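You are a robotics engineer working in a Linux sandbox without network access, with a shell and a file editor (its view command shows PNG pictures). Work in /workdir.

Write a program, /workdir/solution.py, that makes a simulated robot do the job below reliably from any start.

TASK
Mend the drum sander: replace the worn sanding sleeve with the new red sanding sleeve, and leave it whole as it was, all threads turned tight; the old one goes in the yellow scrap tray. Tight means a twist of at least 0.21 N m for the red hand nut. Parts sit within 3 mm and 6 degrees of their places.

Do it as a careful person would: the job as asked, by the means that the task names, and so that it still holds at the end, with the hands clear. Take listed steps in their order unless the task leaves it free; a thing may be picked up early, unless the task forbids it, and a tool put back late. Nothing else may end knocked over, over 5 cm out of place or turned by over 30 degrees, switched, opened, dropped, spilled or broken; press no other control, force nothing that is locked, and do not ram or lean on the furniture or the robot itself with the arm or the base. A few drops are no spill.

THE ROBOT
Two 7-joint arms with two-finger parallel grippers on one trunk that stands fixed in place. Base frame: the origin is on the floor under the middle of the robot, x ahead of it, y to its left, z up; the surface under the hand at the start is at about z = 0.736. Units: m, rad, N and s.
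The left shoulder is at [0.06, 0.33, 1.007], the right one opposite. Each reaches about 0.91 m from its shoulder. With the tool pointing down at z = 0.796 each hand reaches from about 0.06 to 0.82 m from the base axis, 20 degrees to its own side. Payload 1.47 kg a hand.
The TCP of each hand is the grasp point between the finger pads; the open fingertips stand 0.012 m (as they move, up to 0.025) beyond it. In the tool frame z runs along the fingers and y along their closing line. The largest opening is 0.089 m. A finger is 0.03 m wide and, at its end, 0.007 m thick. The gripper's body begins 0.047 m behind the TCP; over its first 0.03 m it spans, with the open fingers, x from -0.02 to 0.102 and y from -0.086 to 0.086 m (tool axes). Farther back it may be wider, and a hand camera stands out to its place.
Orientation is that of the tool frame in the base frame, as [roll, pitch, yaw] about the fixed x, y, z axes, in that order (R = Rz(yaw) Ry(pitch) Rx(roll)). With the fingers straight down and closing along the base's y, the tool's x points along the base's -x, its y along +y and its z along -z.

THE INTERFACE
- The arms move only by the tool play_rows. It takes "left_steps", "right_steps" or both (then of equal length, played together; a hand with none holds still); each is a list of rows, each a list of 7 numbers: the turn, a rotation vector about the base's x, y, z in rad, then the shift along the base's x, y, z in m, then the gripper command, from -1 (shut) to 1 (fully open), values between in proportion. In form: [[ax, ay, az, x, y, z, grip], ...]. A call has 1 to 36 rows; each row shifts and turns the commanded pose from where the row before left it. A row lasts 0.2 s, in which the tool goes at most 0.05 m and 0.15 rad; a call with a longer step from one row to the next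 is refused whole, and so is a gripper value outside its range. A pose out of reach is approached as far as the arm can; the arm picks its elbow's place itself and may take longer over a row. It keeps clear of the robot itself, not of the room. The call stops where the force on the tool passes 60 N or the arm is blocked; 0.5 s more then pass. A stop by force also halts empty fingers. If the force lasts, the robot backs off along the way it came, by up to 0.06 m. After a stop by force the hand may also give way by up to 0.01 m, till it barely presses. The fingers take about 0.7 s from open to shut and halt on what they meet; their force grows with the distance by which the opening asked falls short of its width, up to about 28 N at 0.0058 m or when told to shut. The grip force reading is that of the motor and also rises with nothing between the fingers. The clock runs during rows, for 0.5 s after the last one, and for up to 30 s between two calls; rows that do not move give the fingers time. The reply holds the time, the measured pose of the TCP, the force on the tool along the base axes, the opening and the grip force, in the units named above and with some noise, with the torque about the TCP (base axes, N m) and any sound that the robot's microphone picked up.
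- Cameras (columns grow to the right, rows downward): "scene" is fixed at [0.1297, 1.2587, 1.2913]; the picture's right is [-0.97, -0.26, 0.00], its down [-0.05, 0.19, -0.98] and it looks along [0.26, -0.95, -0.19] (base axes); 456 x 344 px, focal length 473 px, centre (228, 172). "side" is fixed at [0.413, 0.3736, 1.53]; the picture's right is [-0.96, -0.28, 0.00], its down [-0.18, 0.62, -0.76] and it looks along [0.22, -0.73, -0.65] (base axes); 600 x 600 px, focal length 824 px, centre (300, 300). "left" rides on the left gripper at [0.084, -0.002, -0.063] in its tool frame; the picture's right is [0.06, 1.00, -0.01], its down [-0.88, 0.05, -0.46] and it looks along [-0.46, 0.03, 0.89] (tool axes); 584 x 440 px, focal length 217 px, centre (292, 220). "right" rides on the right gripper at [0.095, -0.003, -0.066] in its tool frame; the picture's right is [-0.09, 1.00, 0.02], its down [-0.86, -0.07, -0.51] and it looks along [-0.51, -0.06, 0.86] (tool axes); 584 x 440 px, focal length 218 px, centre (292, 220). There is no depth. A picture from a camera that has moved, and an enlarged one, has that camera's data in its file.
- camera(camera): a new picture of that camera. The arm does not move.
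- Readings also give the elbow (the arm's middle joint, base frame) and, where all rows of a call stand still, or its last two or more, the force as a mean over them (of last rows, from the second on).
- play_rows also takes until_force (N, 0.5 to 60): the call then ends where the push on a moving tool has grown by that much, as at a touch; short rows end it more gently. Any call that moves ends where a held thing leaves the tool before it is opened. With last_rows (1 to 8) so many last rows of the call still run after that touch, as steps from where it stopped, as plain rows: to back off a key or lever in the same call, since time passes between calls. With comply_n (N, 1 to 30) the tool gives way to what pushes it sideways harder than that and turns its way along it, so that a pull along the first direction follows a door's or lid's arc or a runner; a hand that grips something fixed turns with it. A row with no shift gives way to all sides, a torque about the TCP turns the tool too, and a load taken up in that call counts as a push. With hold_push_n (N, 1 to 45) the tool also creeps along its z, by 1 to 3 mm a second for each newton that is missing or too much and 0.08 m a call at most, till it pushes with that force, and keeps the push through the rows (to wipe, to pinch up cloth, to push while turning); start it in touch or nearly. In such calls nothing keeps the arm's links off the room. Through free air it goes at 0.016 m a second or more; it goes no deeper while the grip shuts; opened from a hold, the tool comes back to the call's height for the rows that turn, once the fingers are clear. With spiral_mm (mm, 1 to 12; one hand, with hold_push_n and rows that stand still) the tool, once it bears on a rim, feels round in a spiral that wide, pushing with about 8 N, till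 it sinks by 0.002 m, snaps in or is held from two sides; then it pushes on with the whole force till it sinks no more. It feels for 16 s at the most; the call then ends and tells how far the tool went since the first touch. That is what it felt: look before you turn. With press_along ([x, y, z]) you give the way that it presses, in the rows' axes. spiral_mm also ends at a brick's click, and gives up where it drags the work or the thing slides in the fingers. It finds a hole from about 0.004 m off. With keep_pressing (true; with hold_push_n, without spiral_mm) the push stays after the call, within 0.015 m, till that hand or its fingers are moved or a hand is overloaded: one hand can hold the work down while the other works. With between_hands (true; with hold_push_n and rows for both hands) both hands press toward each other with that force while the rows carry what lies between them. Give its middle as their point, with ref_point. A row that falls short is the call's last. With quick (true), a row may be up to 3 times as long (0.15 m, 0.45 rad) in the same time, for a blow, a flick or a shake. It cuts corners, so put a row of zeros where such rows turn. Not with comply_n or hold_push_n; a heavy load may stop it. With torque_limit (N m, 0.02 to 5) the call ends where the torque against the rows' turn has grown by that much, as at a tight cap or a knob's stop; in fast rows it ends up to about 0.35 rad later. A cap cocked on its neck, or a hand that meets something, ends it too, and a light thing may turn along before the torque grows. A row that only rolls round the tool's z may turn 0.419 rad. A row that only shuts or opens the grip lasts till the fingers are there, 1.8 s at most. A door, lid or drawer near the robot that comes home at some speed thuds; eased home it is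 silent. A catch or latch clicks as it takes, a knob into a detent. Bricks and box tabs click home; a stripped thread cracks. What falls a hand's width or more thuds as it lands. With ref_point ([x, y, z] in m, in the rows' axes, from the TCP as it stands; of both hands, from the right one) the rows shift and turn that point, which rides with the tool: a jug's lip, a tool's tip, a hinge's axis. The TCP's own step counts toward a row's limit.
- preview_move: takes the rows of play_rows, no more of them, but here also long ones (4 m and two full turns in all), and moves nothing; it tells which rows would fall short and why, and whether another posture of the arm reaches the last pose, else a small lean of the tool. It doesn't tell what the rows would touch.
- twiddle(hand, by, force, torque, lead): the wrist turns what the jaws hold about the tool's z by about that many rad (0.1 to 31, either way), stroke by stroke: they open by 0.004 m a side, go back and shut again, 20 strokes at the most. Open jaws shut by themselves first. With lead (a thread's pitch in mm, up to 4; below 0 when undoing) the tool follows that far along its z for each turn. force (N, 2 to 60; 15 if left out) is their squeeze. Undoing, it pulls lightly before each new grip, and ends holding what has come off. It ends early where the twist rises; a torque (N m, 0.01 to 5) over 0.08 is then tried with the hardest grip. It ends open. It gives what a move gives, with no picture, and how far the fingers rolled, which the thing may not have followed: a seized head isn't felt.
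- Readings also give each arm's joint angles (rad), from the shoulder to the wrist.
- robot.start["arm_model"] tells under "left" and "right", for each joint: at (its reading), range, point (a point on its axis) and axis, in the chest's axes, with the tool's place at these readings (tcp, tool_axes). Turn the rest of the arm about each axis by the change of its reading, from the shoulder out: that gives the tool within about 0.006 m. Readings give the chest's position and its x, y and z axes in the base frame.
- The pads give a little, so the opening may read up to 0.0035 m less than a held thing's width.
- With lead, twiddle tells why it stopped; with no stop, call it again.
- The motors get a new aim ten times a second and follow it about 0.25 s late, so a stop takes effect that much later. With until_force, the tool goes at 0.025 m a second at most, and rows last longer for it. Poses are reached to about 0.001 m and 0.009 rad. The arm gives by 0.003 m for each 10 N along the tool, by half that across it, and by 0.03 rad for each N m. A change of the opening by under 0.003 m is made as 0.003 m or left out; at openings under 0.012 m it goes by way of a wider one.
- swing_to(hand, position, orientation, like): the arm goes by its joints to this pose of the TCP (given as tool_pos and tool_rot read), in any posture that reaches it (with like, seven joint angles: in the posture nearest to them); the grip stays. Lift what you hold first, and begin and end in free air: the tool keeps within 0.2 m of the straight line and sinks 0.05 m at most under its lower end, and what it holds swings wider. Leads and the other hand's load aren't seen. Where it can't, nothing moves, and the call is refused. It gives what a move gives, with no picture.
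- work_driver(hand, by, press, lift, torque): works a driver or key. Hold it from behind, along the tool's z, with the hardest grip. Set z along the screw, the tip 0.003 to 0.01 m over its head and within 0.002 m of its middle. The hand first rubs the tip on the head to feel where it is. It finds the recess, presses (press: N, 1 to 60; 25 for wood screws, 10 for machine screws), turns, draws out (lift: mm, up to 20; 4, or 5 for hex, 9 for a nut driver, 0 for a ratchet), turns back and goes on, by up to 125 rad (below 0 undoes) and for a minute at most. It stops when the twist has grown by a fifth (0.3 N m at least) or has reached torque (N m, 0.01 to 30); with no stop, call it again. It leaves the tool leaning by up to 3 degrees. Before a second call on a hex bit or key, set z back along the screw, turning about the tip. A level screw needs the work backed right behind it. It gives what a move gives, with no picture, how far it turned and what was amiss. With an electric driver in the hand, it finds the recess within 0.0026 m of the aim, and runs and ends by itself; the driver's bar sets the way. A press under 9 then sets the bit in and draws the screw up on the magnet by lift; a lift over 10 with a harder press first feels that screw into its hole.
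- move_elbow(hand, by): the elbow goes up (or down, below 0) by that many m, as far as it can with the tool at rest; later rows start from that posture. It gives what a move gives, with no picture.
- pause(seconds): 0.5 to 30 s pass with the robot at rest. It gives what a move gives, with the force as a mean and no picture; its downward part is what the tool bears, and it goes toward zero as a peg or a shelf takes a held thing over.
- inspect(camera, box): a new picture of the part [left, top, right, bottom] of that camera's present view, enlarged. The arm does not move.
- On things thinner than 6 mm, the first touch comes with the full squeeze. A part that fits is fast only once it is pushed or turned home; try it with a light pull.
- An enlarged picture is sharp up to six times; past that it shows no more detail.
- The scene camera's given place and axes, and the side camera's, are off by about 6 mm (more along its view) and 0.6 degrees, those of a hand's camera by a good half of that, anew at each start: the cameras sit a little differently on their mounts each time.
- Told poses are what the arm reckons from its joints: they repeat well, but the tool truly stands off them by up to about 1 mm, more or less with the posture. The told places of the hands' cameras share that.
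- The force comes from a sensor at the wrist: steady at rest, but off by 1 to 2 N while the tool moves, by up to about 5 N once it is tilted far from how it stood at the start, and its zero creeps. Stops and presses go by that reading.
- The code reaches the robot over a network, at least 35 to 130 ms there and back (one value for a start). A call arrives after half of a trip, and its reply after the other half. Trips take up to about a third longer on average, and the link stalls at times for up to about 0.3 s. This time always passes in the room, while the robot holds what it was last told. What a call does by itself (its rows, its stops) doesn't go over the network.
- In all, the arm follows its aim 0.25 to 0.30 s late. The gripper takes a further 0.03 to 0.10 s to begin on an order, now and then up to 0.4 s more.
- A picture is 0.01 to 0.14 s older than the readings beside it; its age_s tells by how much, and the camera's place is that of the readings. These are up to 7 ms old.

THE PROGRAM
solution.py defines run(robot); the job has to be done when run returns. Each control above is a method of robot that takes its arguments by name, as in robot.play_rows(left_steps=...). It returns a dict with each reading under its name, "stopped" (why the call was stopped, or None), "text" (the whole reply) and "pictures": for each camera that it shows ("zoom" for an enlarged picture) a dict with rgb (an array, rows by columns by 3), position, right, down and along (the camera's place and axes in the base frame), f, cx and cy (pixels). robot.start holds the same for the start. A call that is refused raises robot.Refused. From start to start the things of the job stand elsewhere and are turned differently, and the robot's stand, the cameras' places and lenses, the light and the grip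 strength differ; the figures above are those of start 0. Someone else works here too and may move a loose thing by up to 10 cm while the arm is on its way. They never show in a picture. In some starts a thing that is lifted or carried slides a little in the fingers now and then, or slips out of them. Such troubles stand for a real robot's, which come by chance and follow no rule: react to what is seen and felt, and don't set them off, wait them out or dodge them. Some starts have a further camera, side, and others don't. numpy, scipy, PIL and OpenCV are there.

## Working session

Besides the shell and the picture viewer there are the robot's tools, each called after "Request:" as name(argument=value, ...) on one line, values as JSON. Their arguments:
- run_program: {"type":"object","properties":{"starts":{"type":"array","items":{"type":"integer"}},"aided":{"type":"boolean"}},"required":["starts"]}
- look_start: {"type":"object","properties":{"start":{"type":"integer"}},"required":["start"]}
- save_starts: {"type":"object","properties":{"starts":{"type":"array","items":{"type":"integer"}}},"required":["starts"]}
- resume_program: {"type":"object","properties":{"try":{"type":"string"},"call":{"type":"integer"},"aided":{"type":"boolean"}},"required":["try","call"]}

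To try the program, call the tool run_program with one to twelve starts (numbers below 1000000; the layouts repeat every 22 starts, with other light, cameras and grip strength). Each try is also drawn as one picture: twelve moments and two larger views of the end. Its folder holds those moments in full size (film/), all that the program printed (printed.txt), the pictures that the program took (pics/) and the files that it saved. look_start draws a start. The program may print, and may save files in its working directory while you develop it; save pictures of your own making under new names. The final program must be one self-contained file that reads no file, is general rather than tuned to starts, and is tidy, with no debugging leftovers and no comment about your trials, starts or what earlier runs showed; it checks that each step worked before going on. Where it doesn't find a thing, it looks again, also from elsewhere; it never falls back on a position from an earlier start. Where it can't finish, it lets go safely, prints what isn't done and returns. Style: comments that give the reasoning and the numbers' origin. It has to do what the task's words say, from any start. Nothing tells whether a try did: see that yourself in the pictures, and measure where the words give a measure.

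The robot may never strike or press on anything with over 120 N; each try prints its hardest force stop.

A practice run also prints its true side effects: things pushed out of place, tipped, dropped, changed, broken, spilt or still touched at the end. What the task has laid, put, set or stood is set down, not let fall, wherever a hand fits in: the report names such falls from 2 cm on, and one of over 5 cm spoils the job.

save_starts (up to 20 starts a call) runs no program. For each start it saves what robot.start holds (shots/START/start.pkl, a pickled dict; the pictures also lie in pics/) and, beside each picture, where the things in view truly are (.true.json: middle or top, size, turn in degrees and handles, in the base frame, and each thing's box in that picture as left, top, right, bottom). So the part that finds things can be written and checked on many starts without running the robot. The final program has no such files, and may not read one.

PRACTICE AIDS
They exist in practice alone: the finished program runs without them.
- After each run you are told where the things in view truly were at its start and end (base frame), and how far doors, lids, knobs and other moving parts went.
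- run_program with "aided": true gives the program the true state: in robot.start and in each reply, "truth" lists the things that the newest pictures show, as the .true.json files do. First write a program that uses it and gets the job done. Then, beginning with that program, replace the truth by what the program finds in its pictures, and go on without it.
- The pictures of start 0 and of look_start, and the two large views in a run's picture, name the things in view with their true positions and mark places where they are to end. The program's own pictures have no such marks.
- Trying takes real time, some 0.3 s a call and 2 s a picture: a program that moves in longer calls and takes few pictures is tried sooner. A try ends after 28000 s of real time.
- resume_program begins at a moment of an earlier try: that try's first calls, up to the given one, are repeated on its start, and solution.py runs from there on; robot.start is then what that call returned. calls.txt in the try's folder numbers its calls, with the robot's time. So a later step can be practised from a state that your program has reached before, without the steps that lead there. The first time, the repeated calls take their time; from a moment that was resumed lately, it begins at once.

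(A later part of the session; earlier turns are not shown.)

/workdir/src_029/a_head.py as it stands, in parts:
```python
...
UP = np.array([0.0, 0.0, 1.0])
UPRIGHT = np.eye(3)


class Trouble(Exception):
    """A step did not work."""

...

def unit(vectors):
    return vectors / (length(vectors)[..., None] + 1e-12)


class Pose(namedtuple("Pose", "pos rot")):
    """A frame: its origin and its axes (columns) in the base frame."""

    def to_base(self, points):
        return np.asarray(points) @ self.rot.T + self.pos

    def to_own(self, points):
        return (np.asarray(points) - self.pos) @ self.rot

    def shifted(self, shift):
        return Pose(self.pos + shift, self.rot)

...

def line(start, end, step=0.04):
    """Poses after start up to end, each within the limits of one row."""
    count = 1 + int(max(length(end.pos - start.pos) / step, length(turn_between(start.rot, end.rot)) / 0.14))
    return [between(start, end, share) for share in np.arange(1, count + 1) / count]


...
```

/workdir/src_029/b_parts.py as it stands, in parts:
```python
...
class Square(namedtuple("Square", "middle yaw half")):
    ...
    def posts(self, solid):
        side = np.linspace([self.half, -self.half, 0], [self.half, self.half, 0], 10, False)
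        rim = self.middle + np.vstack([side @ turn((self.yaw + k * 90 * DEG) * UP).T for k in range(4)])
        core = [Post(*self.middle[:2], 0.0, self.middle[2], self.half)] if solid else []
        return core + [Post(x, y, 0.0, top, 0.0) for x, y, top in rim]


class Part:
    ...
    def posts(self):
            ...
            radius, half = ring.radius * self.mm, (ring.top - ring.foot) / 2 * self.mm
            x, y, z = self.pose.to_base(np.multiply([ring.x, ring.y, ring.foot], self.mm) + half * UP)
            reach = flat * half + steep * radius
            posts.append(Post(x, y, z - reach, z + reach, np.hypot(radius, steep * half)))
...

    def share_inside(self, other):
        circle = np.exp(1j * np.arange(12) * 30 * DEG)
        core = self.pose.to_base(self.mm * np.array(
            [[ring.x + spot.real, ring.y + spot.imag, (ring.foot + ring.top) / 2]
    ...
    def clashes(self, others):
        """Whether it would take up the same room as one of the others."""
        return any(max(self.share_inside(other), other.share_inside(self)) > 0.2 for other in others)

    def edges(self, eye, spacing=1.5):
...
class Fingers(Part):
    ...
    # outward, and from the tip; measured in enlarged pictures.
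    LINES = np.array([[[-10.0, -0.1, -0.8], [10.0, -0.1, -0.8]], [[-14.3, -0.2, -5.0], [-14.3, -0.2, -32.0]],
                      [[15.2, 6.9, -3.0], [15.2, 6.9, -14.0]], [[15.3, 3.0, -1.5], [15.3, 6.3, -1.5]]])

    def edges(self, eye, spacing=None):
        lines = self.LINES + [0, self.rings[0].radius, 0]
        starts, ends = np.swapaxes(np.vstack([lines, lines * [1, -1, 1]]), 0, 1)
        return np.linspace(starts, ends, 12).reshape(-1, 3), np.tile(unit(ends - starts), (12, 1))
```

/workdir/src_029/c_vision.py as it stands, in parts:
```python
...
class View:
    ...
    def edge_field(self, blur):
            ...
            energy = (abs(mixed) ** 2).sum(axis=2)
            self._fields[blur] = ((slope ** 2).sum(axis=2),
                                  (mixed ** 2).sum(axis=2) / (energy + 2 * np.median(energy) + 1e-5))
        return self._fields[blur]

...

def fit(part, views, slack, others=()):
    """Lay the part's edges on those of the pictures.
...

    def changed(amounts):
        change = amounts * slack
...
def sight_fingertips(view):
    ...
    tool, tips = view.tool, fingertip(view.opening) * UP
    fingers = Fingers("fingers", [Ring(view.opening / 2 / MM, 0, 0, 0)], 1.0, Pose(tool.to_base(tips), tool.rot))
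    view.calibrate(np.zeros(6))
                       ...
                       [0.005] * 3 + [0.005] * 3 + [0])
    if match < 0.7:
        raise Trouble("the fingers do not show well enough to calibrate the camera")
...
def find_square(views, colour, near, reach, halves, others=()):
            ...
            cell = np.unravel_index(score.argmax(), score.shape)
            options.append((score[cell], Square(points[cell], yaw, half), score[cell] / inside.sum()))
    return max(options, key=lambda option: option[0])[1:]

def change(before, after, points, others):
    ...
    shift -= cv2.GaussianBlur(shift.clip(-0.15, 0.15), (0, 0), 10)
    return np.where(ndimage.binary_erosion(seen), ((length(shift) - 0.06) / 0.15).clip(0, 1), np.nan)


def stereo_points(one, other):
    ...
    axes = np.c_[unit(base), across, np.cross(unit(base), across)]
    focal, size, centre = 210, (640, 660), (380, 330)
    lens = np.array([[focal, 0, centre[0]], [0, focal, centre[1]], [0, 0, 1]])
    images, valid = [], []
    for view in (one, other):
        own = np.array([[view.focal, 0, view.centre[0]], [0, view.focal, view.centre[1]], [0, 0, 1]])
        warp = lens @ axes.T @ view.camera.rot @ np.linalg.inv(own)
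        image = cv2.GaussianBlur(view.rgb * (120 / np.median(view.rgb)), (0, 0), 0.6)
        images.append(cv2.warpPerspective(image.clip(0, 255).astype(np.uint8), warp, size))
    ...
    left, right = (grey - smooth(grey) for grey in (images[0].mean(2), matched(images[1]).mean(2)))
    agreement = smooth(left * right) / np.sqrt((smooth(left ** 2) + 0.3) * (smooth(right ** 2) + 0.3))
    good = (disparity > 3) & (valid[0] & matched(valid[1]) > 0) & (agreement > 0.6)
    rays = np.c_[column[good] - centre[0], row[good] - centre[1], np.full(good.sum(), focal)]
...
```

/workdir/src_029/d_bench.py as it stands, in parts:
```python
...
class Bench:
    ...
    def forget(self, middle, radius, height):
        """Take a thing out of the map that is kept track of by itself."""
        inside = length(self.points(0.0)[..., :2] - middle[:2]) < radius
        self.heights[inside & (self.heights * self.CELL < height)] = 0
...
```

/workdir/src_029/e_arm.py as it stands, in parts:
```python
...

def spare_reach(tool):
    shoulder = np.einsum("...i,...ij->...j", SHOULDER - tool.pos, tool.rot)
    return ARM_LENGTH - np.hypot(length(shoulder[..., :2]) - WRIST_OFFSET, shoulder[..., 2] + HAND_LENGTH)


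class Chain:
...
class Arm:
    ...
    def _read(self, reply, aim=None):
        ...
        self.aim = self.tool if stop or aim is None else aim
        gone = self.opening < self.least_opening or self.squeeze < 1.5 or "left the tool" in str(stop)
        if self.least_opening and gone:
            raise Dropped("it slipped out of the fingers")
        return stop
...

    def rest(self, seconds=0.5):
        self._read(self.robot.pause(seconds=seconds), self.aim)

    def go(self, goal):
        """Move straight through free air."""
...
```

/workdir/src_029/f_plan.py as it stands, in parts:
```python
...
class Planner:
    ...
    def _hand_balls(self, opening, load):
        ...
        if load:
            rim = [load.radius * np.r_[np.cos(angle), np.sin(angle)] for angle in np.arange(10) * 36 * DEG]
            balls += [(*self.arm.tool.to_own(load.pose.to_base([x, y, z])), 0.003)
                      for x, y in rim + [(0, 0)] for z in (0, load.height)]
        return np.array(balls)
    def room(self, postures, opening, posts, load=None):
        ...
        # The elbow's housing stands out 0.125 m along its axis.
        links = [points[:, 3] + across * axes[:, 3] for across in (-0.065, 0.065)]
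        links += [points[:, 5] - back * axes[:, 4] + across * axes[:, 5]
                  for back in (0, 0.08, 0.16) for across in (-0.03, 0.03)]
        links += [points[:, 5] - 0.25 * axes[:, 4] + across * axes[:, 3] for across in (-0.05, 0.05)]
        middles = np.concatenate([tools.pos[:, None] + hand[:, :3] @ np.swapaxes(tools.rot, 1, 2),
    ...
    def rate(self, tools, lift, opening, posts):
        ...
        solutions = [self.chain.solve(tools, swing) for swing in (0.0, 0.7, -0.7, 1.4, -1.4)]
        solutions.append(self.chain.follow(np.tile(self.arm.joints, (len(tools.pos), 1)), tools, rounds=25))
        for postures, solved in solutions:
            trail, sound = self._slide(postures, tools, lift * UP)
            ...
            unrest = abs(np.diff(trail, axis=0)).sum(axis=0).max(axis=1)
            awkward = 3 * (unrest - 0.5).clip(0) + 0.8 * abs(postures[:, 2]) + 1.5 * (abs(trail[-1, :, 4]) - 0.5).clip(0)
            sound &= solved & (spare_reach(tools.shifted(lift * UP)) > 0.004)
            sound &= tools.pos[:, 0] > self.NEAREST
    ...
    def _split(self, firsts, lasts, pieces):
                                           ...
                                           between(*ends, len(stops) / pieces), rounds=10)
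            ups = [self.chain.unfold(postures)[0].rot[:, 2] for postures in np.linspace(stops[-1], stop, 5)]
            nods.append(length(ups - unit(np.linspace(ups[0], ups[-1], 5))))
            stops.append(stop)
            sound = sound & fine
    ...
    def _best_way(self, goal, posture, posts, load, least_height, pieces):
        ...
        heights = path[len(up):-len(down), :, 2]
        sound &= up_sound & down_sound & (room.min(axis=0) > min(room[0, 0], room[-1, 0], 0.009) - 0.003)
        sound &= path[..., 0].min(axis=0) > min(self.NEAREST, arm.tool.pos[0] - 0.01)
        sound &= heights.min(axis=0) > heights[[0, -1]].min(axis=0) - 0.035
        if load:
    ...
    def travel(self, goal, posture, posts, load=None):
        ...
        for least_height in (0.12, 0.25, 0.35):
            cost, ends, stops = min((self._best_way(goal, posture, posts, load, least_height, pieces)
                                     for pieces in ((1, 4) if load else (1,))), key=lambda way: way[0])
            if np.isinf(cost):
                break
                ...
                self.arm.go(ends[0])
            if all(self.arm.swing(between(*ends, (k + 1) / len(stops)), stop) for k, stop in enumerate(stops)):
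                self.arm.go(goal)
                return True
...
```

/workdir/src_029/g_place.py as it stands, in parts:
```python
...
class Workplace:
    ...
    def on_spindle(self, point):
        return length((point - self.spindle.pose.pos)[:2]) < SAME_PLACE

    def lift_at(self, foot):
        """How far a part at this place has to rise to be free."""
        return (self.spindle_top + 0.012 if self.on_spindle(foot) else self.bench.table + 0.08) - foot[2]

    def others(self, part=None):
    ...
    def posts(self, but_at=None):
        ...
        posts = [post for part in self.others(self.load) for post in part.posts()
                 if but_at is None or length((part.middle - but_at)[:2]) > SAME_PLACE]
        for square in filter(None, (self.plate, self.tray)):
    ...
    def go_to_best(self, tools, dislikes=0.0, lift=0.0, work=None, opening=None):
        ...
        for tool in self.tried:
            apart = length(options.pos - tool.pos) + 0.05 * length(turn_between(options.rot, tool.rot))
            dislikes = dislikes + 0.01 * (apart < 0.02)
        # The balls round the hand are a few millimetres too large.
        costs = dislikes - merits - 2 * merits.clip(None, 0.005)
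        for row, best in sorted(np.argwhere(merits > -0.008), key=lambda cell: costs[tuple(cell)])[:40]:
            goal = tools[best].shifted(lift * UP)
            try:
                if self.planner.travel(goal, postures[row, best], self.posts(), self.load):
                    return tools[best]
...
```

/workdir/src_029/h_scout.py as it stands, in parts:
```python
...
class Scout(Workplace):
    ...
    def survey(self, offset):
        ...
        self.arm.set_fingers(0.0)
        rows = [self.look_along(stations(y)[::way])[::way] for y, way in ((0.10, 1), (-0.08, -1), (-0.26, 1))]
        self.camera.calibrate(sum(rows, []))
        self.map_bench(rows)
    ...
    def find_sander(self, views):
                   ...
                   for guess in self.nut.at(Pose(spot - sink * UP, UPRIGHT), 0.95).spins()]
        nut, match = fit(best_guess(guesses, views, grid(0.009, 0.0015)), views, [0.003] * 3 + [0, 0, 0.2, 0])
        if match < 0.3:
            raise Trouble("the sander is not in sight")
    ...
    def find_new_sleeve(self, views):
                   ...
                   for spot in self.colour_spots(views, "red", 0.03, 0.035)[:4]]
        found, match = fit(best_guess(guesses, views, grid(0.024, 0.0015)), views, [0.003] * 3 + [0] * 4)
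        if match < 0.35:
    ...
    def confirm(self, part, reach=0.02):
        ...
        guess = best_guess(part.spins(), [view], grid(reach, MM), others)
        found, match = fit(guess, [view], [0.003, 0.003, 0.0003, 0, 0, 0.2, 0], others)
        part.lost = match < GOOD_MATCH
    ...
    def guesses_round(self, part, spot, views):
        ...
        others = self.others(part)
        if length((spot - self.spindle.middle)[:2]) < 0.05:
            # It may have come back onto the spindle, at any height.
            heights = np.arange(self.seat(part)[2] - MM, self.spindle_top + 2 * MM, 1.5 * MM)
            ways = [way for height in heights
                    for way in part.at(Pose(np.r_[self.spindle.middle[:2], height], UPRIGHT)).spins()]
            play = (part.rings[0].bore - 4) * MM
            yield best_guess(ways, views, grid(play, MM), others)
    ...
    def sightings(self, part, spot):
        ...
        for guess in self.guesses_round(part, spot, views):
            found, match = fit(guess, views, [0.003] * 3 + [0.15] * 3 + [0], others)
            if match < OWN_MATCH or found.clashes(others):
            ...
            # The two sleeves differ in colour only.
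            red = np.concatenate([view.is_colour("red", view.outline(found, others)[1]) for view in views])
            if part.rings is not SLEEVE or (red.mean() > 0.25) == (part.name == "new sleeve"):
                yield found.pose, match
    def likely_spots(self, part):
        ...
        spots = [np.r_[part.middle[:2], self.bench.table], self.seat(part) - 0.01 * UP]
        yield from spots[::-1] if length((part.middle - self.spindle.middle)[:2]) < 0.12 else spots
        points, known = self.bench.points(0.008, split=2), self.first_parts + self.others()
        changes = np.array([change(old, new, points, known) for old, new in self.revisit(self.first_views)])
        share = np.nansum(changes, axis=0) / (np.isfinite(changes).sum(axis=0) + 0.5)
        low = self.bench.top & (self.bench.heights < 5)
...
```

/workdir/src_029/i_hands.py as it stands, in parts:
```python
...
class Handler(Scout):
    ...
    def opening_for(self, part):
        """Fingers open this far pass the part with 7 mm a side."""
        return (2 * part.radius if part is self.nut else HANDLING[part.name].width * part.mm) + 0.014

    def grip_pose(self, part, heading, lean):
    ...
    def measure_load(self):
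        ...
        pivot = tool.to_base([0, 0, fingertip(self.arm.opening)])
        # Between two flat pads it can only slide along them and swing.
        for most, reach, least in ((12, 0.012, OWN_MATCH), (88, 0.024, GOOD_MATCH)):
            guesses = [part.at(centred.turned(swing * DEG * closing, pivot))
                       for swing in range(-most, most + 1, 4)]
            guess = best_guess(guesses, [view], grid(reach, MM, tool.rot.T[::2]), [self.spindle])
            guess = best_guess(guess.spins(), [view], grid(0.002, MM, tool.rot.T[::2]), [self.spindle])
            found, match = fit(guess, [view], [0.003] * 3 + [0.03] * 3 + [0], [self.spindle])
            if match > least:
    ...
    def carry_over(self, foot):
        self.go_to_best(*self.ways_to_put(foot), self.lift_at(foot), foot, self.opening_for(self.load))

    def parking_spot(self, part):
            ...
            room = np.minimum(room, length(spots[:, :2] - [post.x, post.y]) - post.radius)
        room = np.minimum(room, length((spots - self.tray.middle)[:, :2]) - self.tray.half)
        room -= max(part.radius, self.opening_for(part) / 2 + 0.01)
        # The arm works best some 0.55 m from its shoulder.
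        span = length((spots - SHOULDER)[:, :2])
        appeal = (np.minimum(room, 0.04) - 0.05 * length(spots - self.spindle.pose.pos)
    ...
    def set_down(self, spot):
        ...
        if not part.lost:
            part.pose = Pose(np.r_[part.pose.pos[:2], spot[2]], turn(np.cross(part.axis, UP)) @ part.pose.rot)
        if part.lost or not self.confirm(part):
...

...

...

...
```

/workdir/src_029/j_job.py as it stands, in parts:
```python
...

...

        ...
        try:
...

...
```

```bash
cd /workdir && cat > e.py <<'E'
from ed import *
import re,glob
# ---- head
sub('a_head.py','''def unit(vectors):
    return vectors / (length(vectors)[..., None] + 1e-12)
''','''def unit(vectors):
    return vectors / (length(vectors)[..., None] + 1e-12)


def angle_between(start, end):
    return length(turn_between(start, end))


def level_distance(points, point):
    return length((points - point)[..., :2])


def at_height(point, height):
    return np.r_[point[:2], height]
''')
sub('a_head.py','''    count = 1 + int(max(length(end.pos - start.pos) / step, length(turn_between(start.rot, end.rot)) / 0.14))
''','''    count = 1 + int(max(length(end.pos - start.pos) / step,
                        angle_between(start.rot, end.rot) / ROW_TURN))
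''')
sub('a_head.py','''UPRIGHT = np.eye(3)
''','''UPRIGHT = np.eye(3)

# A little under what one row may shift, turn, and roll about the tool's z.
ROW_SHIFT, ROW_TURN, ROW_ROLL = 0.04, 0.14, 0.4
''')
sub('a_head.py','def line(start, end, step=0.04):','def line(start, end, step=ROW_SHIFT):')
# ---- parts
sub('b_parts.py','''        rim = self.middle + np.vstack([side @ turn((self.yaw + k * 90 * DEG) * UP).T for k in range(4)])
''','''        rim = np.vstack([self.middle + side @ turn((self.yaw + k * 90 * DEG) * UP).T
                         for k in range(4)])
''')
sub('b_parts.py','''            x, y, z = self.pose.to_base(np.multiply([ring.x, ring.y, ring.foot], self.mm) + half * UP)
''','''            x, y, z = self.pose.to_base(self.mm * np.array([ring.x, ring.y, ring.foot]) + half * UP)
''')
sub('b_parts.py','''    def share_inside(self, other):
''','''    def share_inside(self, other):
        """The share of this part's core that lies in the other's material."""
''')
sub('b_parts.py','''other.share_inside(self)) > 0.2 for other in others)''','''other.share_inside(self)) > 0.2
                   for other in others)''')
span('b_parts.py','    LINES = np.array(','\n\n    def edges(self, eye, spacing=None)','''    LINES = np.array([[[-10.0, -0.1, -0.8], [10.0, -0.1, -0.8]],
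                      [[-14.3, -0.2, -5.0], [-14.3, -0.2, -32.0]],
                      [[15.2, 6.9, -3.0], [15.2, 6.9, -14.0]],
                      [[15.3, 3.0, -1.5], [15.3, 6.3, -1.5]]])''')
# ---- vision
sub('c_vision.py','''            self._fields[blur] = ((slope ** 2).sum(axis=2),
                                  (mixed ** 2).sum(axis=2) / (energy + 2 * np.median(energy) + 1e-5))
''','''            squashed = (mixed ** 2).sum(axis=2) / (energy + 2 * np.median(energy) + 1e-5)
            self._fields[blur] = (slope ** 2).sum(axis=2), squashed
''')
span('c_vision.py','def fit(part, views, slack','    def changed(amounts)','''SPIN = (0, 0, 0.2)  # a swivel for upright parts: about their axis only


def fit(part, views, others=(), shift=0.003, swivel=0.0, scale=0.0):
    """Lay the part's edges on those of the pictures.

    shift, swivel (each for all base axes, or for each) and scale tell how far
    off the guess may be.  Returns the fitted part and its match.
    """
    slack = np.r_[np.broadcast_to(shift, 3), np.broadcast_to(swivel, 3), scale]

''')
span('c_vision.py','    fingers = Fingers("fingers"','    if match < 0.7:','''    gap = Ring(view.opening / 2 / MM, 0, 0, 0)
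    fingers = Fingers("fingers", [gap], pose=Pose(tool.to_base(tips), tool.rot))
    view.calibrate(np.zeros(6))
    view.opening = None  # so that they do not hide themselves
    guesses = [fingers.at(fingers.pose.shifted(depth * MM * view.camera.rot[:, 2]))
               for depth in range(-18, 19, 2)]
    guess = best_guess(guesses, [view], grid(0.012, MM, view.camera.rot.T[:2]))
    found, match = fit(guess, [view], shift=0.005, swivel=0.005)
''')
sub('c_vision.py','''            options.append((score[cell], Square(points[cell], yaw, half), score[cell] / inside.sum()))
''','''            square = Square(points[cell], yaw, half)
            options.append((score[cell], square, score[cell] / inside.sum()))
''')
sub('c_vision.py','''    return np.where(ndimage.binary_erosion(seen), ((length(shift) - 0.06) / 0.15).clip(0, 1), np.nan)
''','''    beyond_grain = ((length(shift) - 0.06) / 0.15).clip(0, 1)
    return np.where(ndimage.binary_erosion(seen), beyond_grain, np.nan)


def lens_matrix(focal, centre):
    return np.array([[focal, 0, centre[0]], [0, focal, centre[1]], [0, 0, 1]])
''')
sub('c_vision.py','''    focal, size, centre = 210, (640, 660), (380, 330)
    lens = np.array([[focal, 0, centre[0]], [0, focal, centre[1]], [0, 0, 1]])
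''','''    # Both pictures are redrawn as by one lens that looks straight down.
    focal, size, centre = 210, (640, 660), (380, 330)
''')
sub('c_vision.py','''        own = np.array([[view.focal, 0, view.centre[0]], [0, view.focal, view.centre[1]], [0, 0, 1]])
        warp = lens @ axes.T @ view.camera.rot @ np.linalg.inv(own)
''','''        warp = (lens_matrix(focal, centre) @ axes.T @ view.camera.rot
                @ np.linalg.inv(lens_matrix(view.focal, view.centre)))
''')
sub('c_vision.py','''    agreement = smooth(left * right) / np.sqrt((smooth(left ** 2) + 0.3) * (smooth(right ** 2) + 0.3))
''','''    contrast = np.sqrt((smooth(left ** 2) + 0.3) * (smooth(right ** 2) + 0.3))
    agreement = smooth(left * right) / contrast
''')
# ---- bench
sub('d_bench.py','length(self.points(0.0)[..., :2] - middle[:2])','level_distance(self.points(0.0), middle)',2)
# ---- arm
sub('e_arm.py','''def spare_reach(tool):
''','''def spare_reach(tool):
    """How much farther the arm could stretch at a tool pose."""
''')
sub('e_arm.py','''    return ARM_LENGTH - np.hypot(length(shoulder[..., :2]) - WRIST_OFFSET, shoulder[..., 2] + HAND_LENGTH)
''','''    return ARM_LENGTH - np.hypot(length(shoulder[..., :2]) - WRIST_OFFSET,
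                                 shoulder[..., 2] + HAND_LENGTH)
''')
sub('e_arm.py','''        gone = self.opening < self.least_opening or self.squeeze < 1.5 or "left the tool" in str(stop)
        if self.least_opening and gone:
''','''        empty = self.opening < self.least_opening or self.squeeze < 1.5
        if self.least_opening and (empty or "left the tool" in str(stop)):
''')
sub('e_arm.py','''    def rest(self, seconds=0.5):
        self._read(self.robot.pause(seconds=seconds), self.aim)

''','')
# ---- planner
sub('f_plan.py','''            rim = [load.radius * np.r_[np.cos(angle), np.sin(angle)] for angle in np.arange(10) * 36 * DEG]
''','''            rim = [load.radius * np.r_[np.cos(angle), np.sin(angle)]
                   for angle in np.arange(0, 360, 36) * DEG]
''')
sub('f_plan.py','''across * axes[:, 3] for across in (-0.05, 0.05)]''','''across * axes[:, 3]
                  for across in (-0.05, 0.05)]''')
sub('f_plan.py','''        solutions.append(self.chain.follow(np.tile(self.arm.joints, (len(tools.pos), 1)), tools, rounds=25))
''','''        present = np.tile(self.arm.joints, (len(tools.pos), 1))
        solutions.append(self.chain.follow(present, tools, rounds=25))
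''')
sub('f_plan.py','''            awkward = 3 * (unrest - 0.5).clip(0) + 0.8 * abs(postures[:, 2]) + 1.5 * (abs(trail[-1, :, 4]) - 0.5).clip(0)
''','''            awkward = (3 * (unrest - 0.5).clip(0) + 0.8 * abs(postures[:, 2])
                       + 1.5 * (abs(trail[-1, :, 4]) - 0.5).clip(0))
''')
sub('f_plan.py','''            ups = [self.chain.unfold(postures)[0].rot[:, 2] for postures in np.linspace(stops[-1], stop, 5)]
''','''            ups = [self.chain.unfold(postures)[0].rot[:, 2]
                   for postures in np.linspace(stops[-1], stop, 5)]
''')
sub('f_plan.py','''        sound &= up_sound & down_sound & (room.min(axis=0) > min(room[0, 0], room[-1, 0], 0.009) - 0.003)
''','''        sound &= up_sound & down_sound
        sound &= room.min(axis=0) > min(room[0, 0], room[-1, 0], 0.009) - 0.003
''')
sub('f_plan.py','''            cost, ends, stops = min((self._best_way(goal, posture, posts, load, least_height, pieces)
                                     for pieces in ((1, 4) if load else (1,))), key=lambda way: way[0])
''','''            ways = [self._best_way(goal, posture, posts, load, least_height, pieces)
                    for pieces in ((1, 4) if load else (1,))]
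            cost, ends, stops = min(ways, key=lambda way: way[0])
''')
sub('f_plan.py','''            if all(self.arm.swing(between(*ends, (k + 1) / len(stops)), stop) for k, stop in enumerate(stops)):
''','''            if all(self.arm.swing(between(*ends, k / len(stops)), stop)
                   for k, stop in enumerate(stops, 1)):
''')
# ---- workplace
sub('g_place.py','''        return (self.spindle_top + 0.012 if self.on_spindle(foot) else self.bench.table + 0.08) - foot[2]
''','''        free = self.spindle_top + 0.012 if self.on_spindle(foot) else self.bench.table + 0.08
        return free - foot[2]
''')
sub('g_place.py','length(turn_between(options.rot, tool.rot))','angle_between(options.rot, tool.rot)')
sub('g_place.py','''        # The balls round the hand are a few millimetres too large.
        costs = dislikes - merits - 2 * merits.clip(None, 0.005)
        for row, best in sorted(np.argwhere(merits > -0.008), key=lambda cell: costs[tuple(cell)])[:40]:
''','''        costs = dislikes - merits - 2 * merits.clip(None, 0.005)
        # The balls round the hand are a few millimetres too large.
        possible = np.argwhere(merits > -0.008)
        for row, best in sorted(possible, key=lambda cell: costs[tuple(cell)])[:40]:
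''')
sub('g_place.py','length((point - self.spindle.pose.pos)[:2])','level_distance(point, self.spindle.middle)')
sub('g_place.py','length((part.middle - but_at)[:2])','level_distance(part.middle, but_at)')
# ---- scout
sub('h_scout.py','''[::way] for y, way in ((0.10, 1), (-0.08, -1), (-0.26, 1))]''','''[::way]
                for y, way in ((0.10, 1), (-0.08, -1), (-0.26, 1))]''')
sub('h_scout.py','views, [0.003] * 3 + [0, 0, 0.2, 0])','views, swivel=SPIN)')
sub('h_scout.py','views, [0.003] * 3 + [0] * 4)','views)')
sub('h_scout.py','fit(guess, [view], [0.003, 0.003, 0.0003, 0, 0, 0.2, 0], others)','fit(guess, [view], others, shift=(0.003, 0.003, 0.0003), swivel=SPIN)')
sub('h_scout.py','fit(guess, views, [0.003] * 3 + [0.15] * 3 + [0], others)','fit(guess, views, others, swivel=0.15)')
sub('h_scout.py','''            ways = [way for height in heights
                    for way in part.at(Pose(np.r_[self.spindle.middle[:2], height], UPRIGHT)).spins()]
''','''            poses = [Pose(at_height(self.spindle.middle, height), UPRIGHT) for height in heights]
            ways = [way for pose in poses for way in part.at(pose).spins()]
''')
sub('h_scout.py','''view.outline(found, others)[1]) for view in views])''','''view.outline(found, others)[1])
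                                  for view in views])''')
sub('h_scout.py','''        changes = np.array([change(old, new, points, known) for old, new in self.revisit(self.first_views)])
''','''        changes = [change(old, new, points, known) for old, new in self.revisit(self.first_views)]
''')
sub('h_scout.py','length((spot - self.spindle.middle)[:2])','level_distance(spot, self.spindle.middle)')
sub('h_scout.py','length((part.middle - self.spindle.middle)[:2])','level_distance(part.middle, self.spindle.middle)')
# ---- hands
sub('i_hands.py','''        return (2 * part.radius if part is self.nut else HANDLING[part.name].width * part.mm) + 0.014
''','''        width = 2 * part.radius if part is self.nut else HANDLING[part.name].width * part.mm
        return width + 0.014
''')
sub('i_hands.py','''        # Between two flat pads it can only slide along them and swing.
''','''        # Between two flat pads it can only slide along them and swing.
        pad, others = tool.rot.T[::2], [self.spindle]
''')
sub('i_hands.py','tool.rot.T[::2]), [self.spindle])','pad), others)',2)
sub('i_hands.py','fit(guess, [view], [0.003] * 3 + [0.03] * 3 + [0], [self.spindle])','fit(guess, [view], others, swivel=0.03)')
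sub('i_hands.py','''        self.go_to_best(*self.ways_to_put(foot), self.lift_at(foot), foot, self.opening_for(self.load))
''','''        tools, dislikes = self.ways_to_put(foot)
        self.go_to_best(tools, dislikes, self.lift_at(foot), foot, self.opening_for(self.load))
''')
span('i_hands.py','''    def line_up(self):''','''    def slip_on''','''    def sight_drum(self, view):
        """Find the drum in the same picture as the held sleeve, through which
        it shows, so that the camera's errors drop out."""
        others = [self.load, self.spindle]
        guess = best_guess([self.drum], [view], grid(0.004, MM), others)
        drum, match = fit(guess, [view], others, shift=(0.003, 0.003, 0.002))
        if match > GOOD_MATCH:
            self.drum.pose = Pose(at_height(drum.middle, self.drum.pose.pos[2]), UPRIGHT)

    def line_up(self):
        """Hold the part upright and on the axis, just over the spindle."""
        part = self.load
        for _ in range(4):
            view = self.measure_load()
            if not view:
                raise Trouble("it cannot be made out in the fingers")
            if part.rings is SLEEVE:
                self.sight_drum(view)
            if not self.well_held():
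                raise Trouble("it has slid in the fingers")
            axis = (self.drum if part.rings is SLEEVE else self.spindle).middle
            goal, before = self.tool_for(at_height(axis, self.spindle_top + 0.008)), self.arm.tool
            # The bores leave 0.6 to 0.8 mm of play a side.
            self.arm.settle(goal, tolerance=(0.35, 0.35, 2.0))
            if (level_distance(goal.pos, before.pos) < 0.002
                    and angle_between(before.rot, goal.rot) < 3 * DEG):
                return

''')
sub('i_hands.py','''        lean = lean_of(tool.rot)
        return (righting(part, self.arm.tool.rot)[1] < DEG and -4 * DEG < lean - self.lean_for(part) < 14 * DEG
                and abs(tool.pos[2] - self.grip_pose(seated, 0, lean).pos[2] - 0.003) < 0.007)
''','''        lean, (_, tilt) = lean_of(tool.rot), righting(part, self.arm.tool.rot)
        slid = tool.pos[2] - self.grip_pose(seated, 0, lean).pos[2]
        return tilt < DEG and -4 < (lean - self.lean_for(part)) / DEG < 14 and -0.004 < slid < 0.010
''')
sub('i_hands.py','length((spots - self.tray.middle)[:, :2])','level_distance(spots, self.tray.middle)')
sub('i_hands.py','length((spots - SHOULDER)[:, :2])','level_distance(spots, SHOULDER)')
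sub('i_hands.py','''            part.pose = Pose(np.r_[part.pose.pos[:2], spot[2]], turn(np.cross(part.axis, UP)) @ part.pose.rot)
''','''            part.pose = Pose(at_height(part.pose.pos, spot[2]),
                             turn(np.cross(part.axis, UP)) @ part.pose.rot)
''')
# ---- job
sub('j_job.py','''grid(3 * MM, MM)), views,
                             [0.003] * 3 + [0, 0, 0.2, 0.03])''','''grid(3 * MM, MM)), views,
                             swivel=SPIN, scale=0.03)''')
sub('j_job.py','[0.003] * 3 + [0, 0, 0, 0.03], [nut])','[nut], scale=0.03)')
span('j_job.py','        centred = Pose(np.r_[self.spindle.middle[:2], nut','        if match < 0.3:','''        centred = Pose(at_height(self.spindle.middle, nut.pose.pos[2]),
                       turn(self.across_flats(0) * UP))
        guess = best_guess(nut.at(centred).spins(), [view], np.outer(np.arange(-8, 9) * MM, UP))
        found, match = fit(guess, [view], shift=(0.0001, 0.0001, 0.003), swivel=SPIN)
''')
sub('j_job.py','''        angle = heading - heading_of(self.arm.aim.rot)
        count = int(abs(angle) / min(step, 0.14 if abs(self.arm.aim.rot[:2, 2]).max() > 1e-3 else 0.4)) + 1
''','''        rot = self.arm.aim.rot
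        angle, leaning = heading - heading_of(rot), abs(rot[:2, 2]).max() > 1e-3
        count = int(abs(angle) / min(step, ROW_TURN if leaning else ROW_ROLL)) + 1
''')
span('j_job.py','''        aim = self.arm.aim
        return self.arm.play([aim.turned''','''
    def torque''','''        aim, axis, lead = self.arm.aim, self.spindle.middle, PITCH / (2 * np.pi) * UP
        return self.arm.play([aim.turned(angle * UP, axis).shifted(angle * lead)
                              for angle in np.cumsum(steps)], **options)
''')
sub('j_job.py','''            if missing < 0.05 or self.twist(self.steps_to(heading, 0.01)[:36], torque_limit=missing):
''','''            steps = self.steps_to(heading, 0.01)[:36]
            if missing < 0.05 or self.twist(steps, torque_limit=missing):
''')
span('j_job.py','''        try:
            if self.hold and not dropped:''','''    def mend(self)''','''        if self.hold and not dropped:
            try:
                free = arm.tool.pos[2] + max(0, self.lift_at(self.load.pose.pos))
                if not give_up and not arm.feel(free, force=8):
                    return
                self.lower_load(self.bench.table - 0.02, force=3)
            except Trouble as trouble:
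                print(f"{part.name}: {trouble}")
        part.lost = part.lost or give_up or bool(self.hold)
        if self.hold:
            self.let_go()
        arm.set_fingers(self.opening_for(part))
        at_sander = level_distance(arm.tool.pos, self.spindle.middle) < 0.04
        height = self.spindle_top + 0.04 if at_sander else self.bench.table + 0.11
        # At the end of its reach the arm may not get quite that high.
        if arm.tool.pos[2] < height:
            with suppress(Trouble):
                arm.feel(height, force=10)

''')
sub('j_job.py','''    def mend(self):
        left = Arm(self.robot, "left")
''','''    def mend(self):
        # The left hand waits beside its shoulder, out of the right one's way.
        left = Arm(self.robot, "left")
''')
sub('j_job.py','''        except Trouble as trouble:
            print(f"Stopped: {trouble}.")''','''        except Exception as trouble:  # whatever it was, the hand still has to let go and clear off
            print(f"Stopped: {trouble}.")''')
for f in glob.glob('src/[d-j]*.py'):
    s=open(f).read(); t=re.sub(r'np\.r_\[([\w.]+)\[:2\], ((?:[^\[\]]|\[\d\])+)\]',r'at_height(\1, \2)',s); open(f,'w').write(t)
E
python3 e.py && ./build.sh final && awk 'length>100 {print FILENAME":"FNR": "$0}' src/*.py; grep -n "at_height\|\[:2\]" src/[d-j]*.py | cut -c5-130; grep -n "\.rest(\|arm.force" src/*.py
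```

```text
2157 solution.py
f_plan.py:133:        room = self.room(trail.reshape(-1, 7), arm.opening, posts, load).reshape(trail.shape[:2])
h_scout.py:76:        guesses = [guess for spot in self.colour_spots(views, "red", 0.168, 0.018, plate)[:2]
h_scout.py:83:        self.place_sander(at_height(nut.pose.pos, self.bench.table), 0.95)
h_scout.py:118:        over = at_height(spot, max(self.bench.table + 0.36, spot[2] + 0.27))
h_scout.py:143:            poses = [Pose(at_height(self.spindle.middle, height), UPRIGHT) for height in heights]
h_scout.py:180:        spots = [at_height(part.middle, self.bench.table), self.seat(part) - 0.01 * UP]
i_hands.py:98:        return max(self.lift_at(at_height(part.middle, part.lowest)),
i_hands.py:194:        base = turned.pose.pos if turned.tilt < 5 * DEG else at_height(turned.middle, turned.lowest)
i_hands.py:253:            part.pose = Pose(at_height(part.pose.pos, spot[2]),
i_hands.py:266:            return at_height(self.tray.middle, self.bench.table + TRAY_FLOOR)
i_hands.py:290:            self.drum.pose = Pose(at_height(drum.middle, self.drum.pose.pos[2]), UPRIGHT)
i_hands.py:304:            goal, before = self.tool_for(at_height(axis, self.spindle_top + 0.008)), self.arm.tool
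j_job.py:53:        self.place_sander(at_height(nut.pose.pos, self.bench.table), scale)
j_job.py:61:        centred = Pose(at_height(self.spindle.middle, nut.pose.pos[2]),
j_job.py:68:        nut.pose = Pose(at_height(centred.pos, found.pose.pos[2]), found.pose.rot)
src/j_job.py:87:        return (arm.moment + np.cross(arm.tool.pos - self.spindle.middle, arm.force))[2]
```

```bash
cd /workdir && ls && awk 'length>100{print FILENAME": "FNR": "length}' src/*.py && sed -n 128,138p src/f_plan.py && cat build.sh
```

```text
ar.sh
build.sh
dev_tail.py
e.py
ed.py
final_019.py
h_drop.py
h_resume.py
lg.sh
lib0.py
ln.sh
m2.py
m3.py
mont.py
pics
rec.py
runs
shots
sm.sh
solution.py
src
src_013
src_014
src_015b
src_016
src_019
src_025
src_029
start0
summ.py
t_bench.py
t_cal.py
t_cases.py
t_chg.py
t_dims.py
t_edge.py
t_fin.py
t_fin2.py
t_fin3.py
t_fit.py
t_kin.py
t_m.py
t_m2.py
t_map.py
t_mock.py
t_pl.py
t_seek.py
t_slip.py
t_sph.py
t_spots.py
t_sq.py
t_sur.py
t_sw.py
t_sw2.py
t_tight.py
t_tight2.py
t_wall.py
x1.py
            self._slide(np.tile(joints, (len(ways), 1)), end, stacked(vias).pos - end.pos)
            for joints, end, vias in zip((arm.joints, posture), (arm.aim, goal), zip(*ways)))
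        stops, sound, nod = self._split(up[-1], down[-1], pieces)
        across = [np.linspace(one, other, 40 // pieces) for one, other in zip(stops, stops[1:])]
        trail = np.concatenate([up, *across, down[::-1]])
        room = self.room(trail.reshape(-1, 7), arm.opening, posts, load).reshape(trail.shape[:2])
        path = self.chain.unfold(trail.reshape(-1, 7))[0].pos.reshape(len(trail), -1, 3)
        steps = length(np.diff(path, axis=0)) + 0.05 * abs(np.diff(trail, axis=0)).max(axis=2)
        tight = (1 - np.minimum(room[1:], room[:-1]) / self.WANTED).clip(0)
        # A way may be as tight as its ends are, but no tighter.  The robot
        # refuses a swing that sags by 0.05 m or tilts a load by a few degrees.
#!/bin/bash
cd /workdir; if [ "$1" = final ]; then cat src/*.py > solution.py; else cat src/*.py dev_tail.py $1 > solution.py; fi; python3 -c "import solution" && wc -l solution.py
```

```bash
cd /workdir && python3 - <<'E'
import re
p='src/f_plan.py'
s=open(p).read()
old="        room = self.room(trail.reshape(-1, 7), arm.opening, posts, load).reshape(trail.shape[:2])\n"
print(len(old), old in s)
E
awk 'length>99{print FILENAME": "FNR": "length}' src/*.py; ./build.sh final; cp solution.py final_030.py; python3 -m pyflakes solution.py 2>&1 | head
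```

```text
98 True
src/b_parts.py: 105: 100
src/c_vision.py: 54: 100
src/e_arm.py: 89: 100
src/f_plan.py: 146: 100
src/h_scout.py: 75: 100
src/h_scout.py: 158: 100
src/h_scout.py: 181: 100
src/i_hands.py: 194: 100
src/i_hands.py: 328: 100
2157 solution.py
python3.13: No module named pyflakes
```

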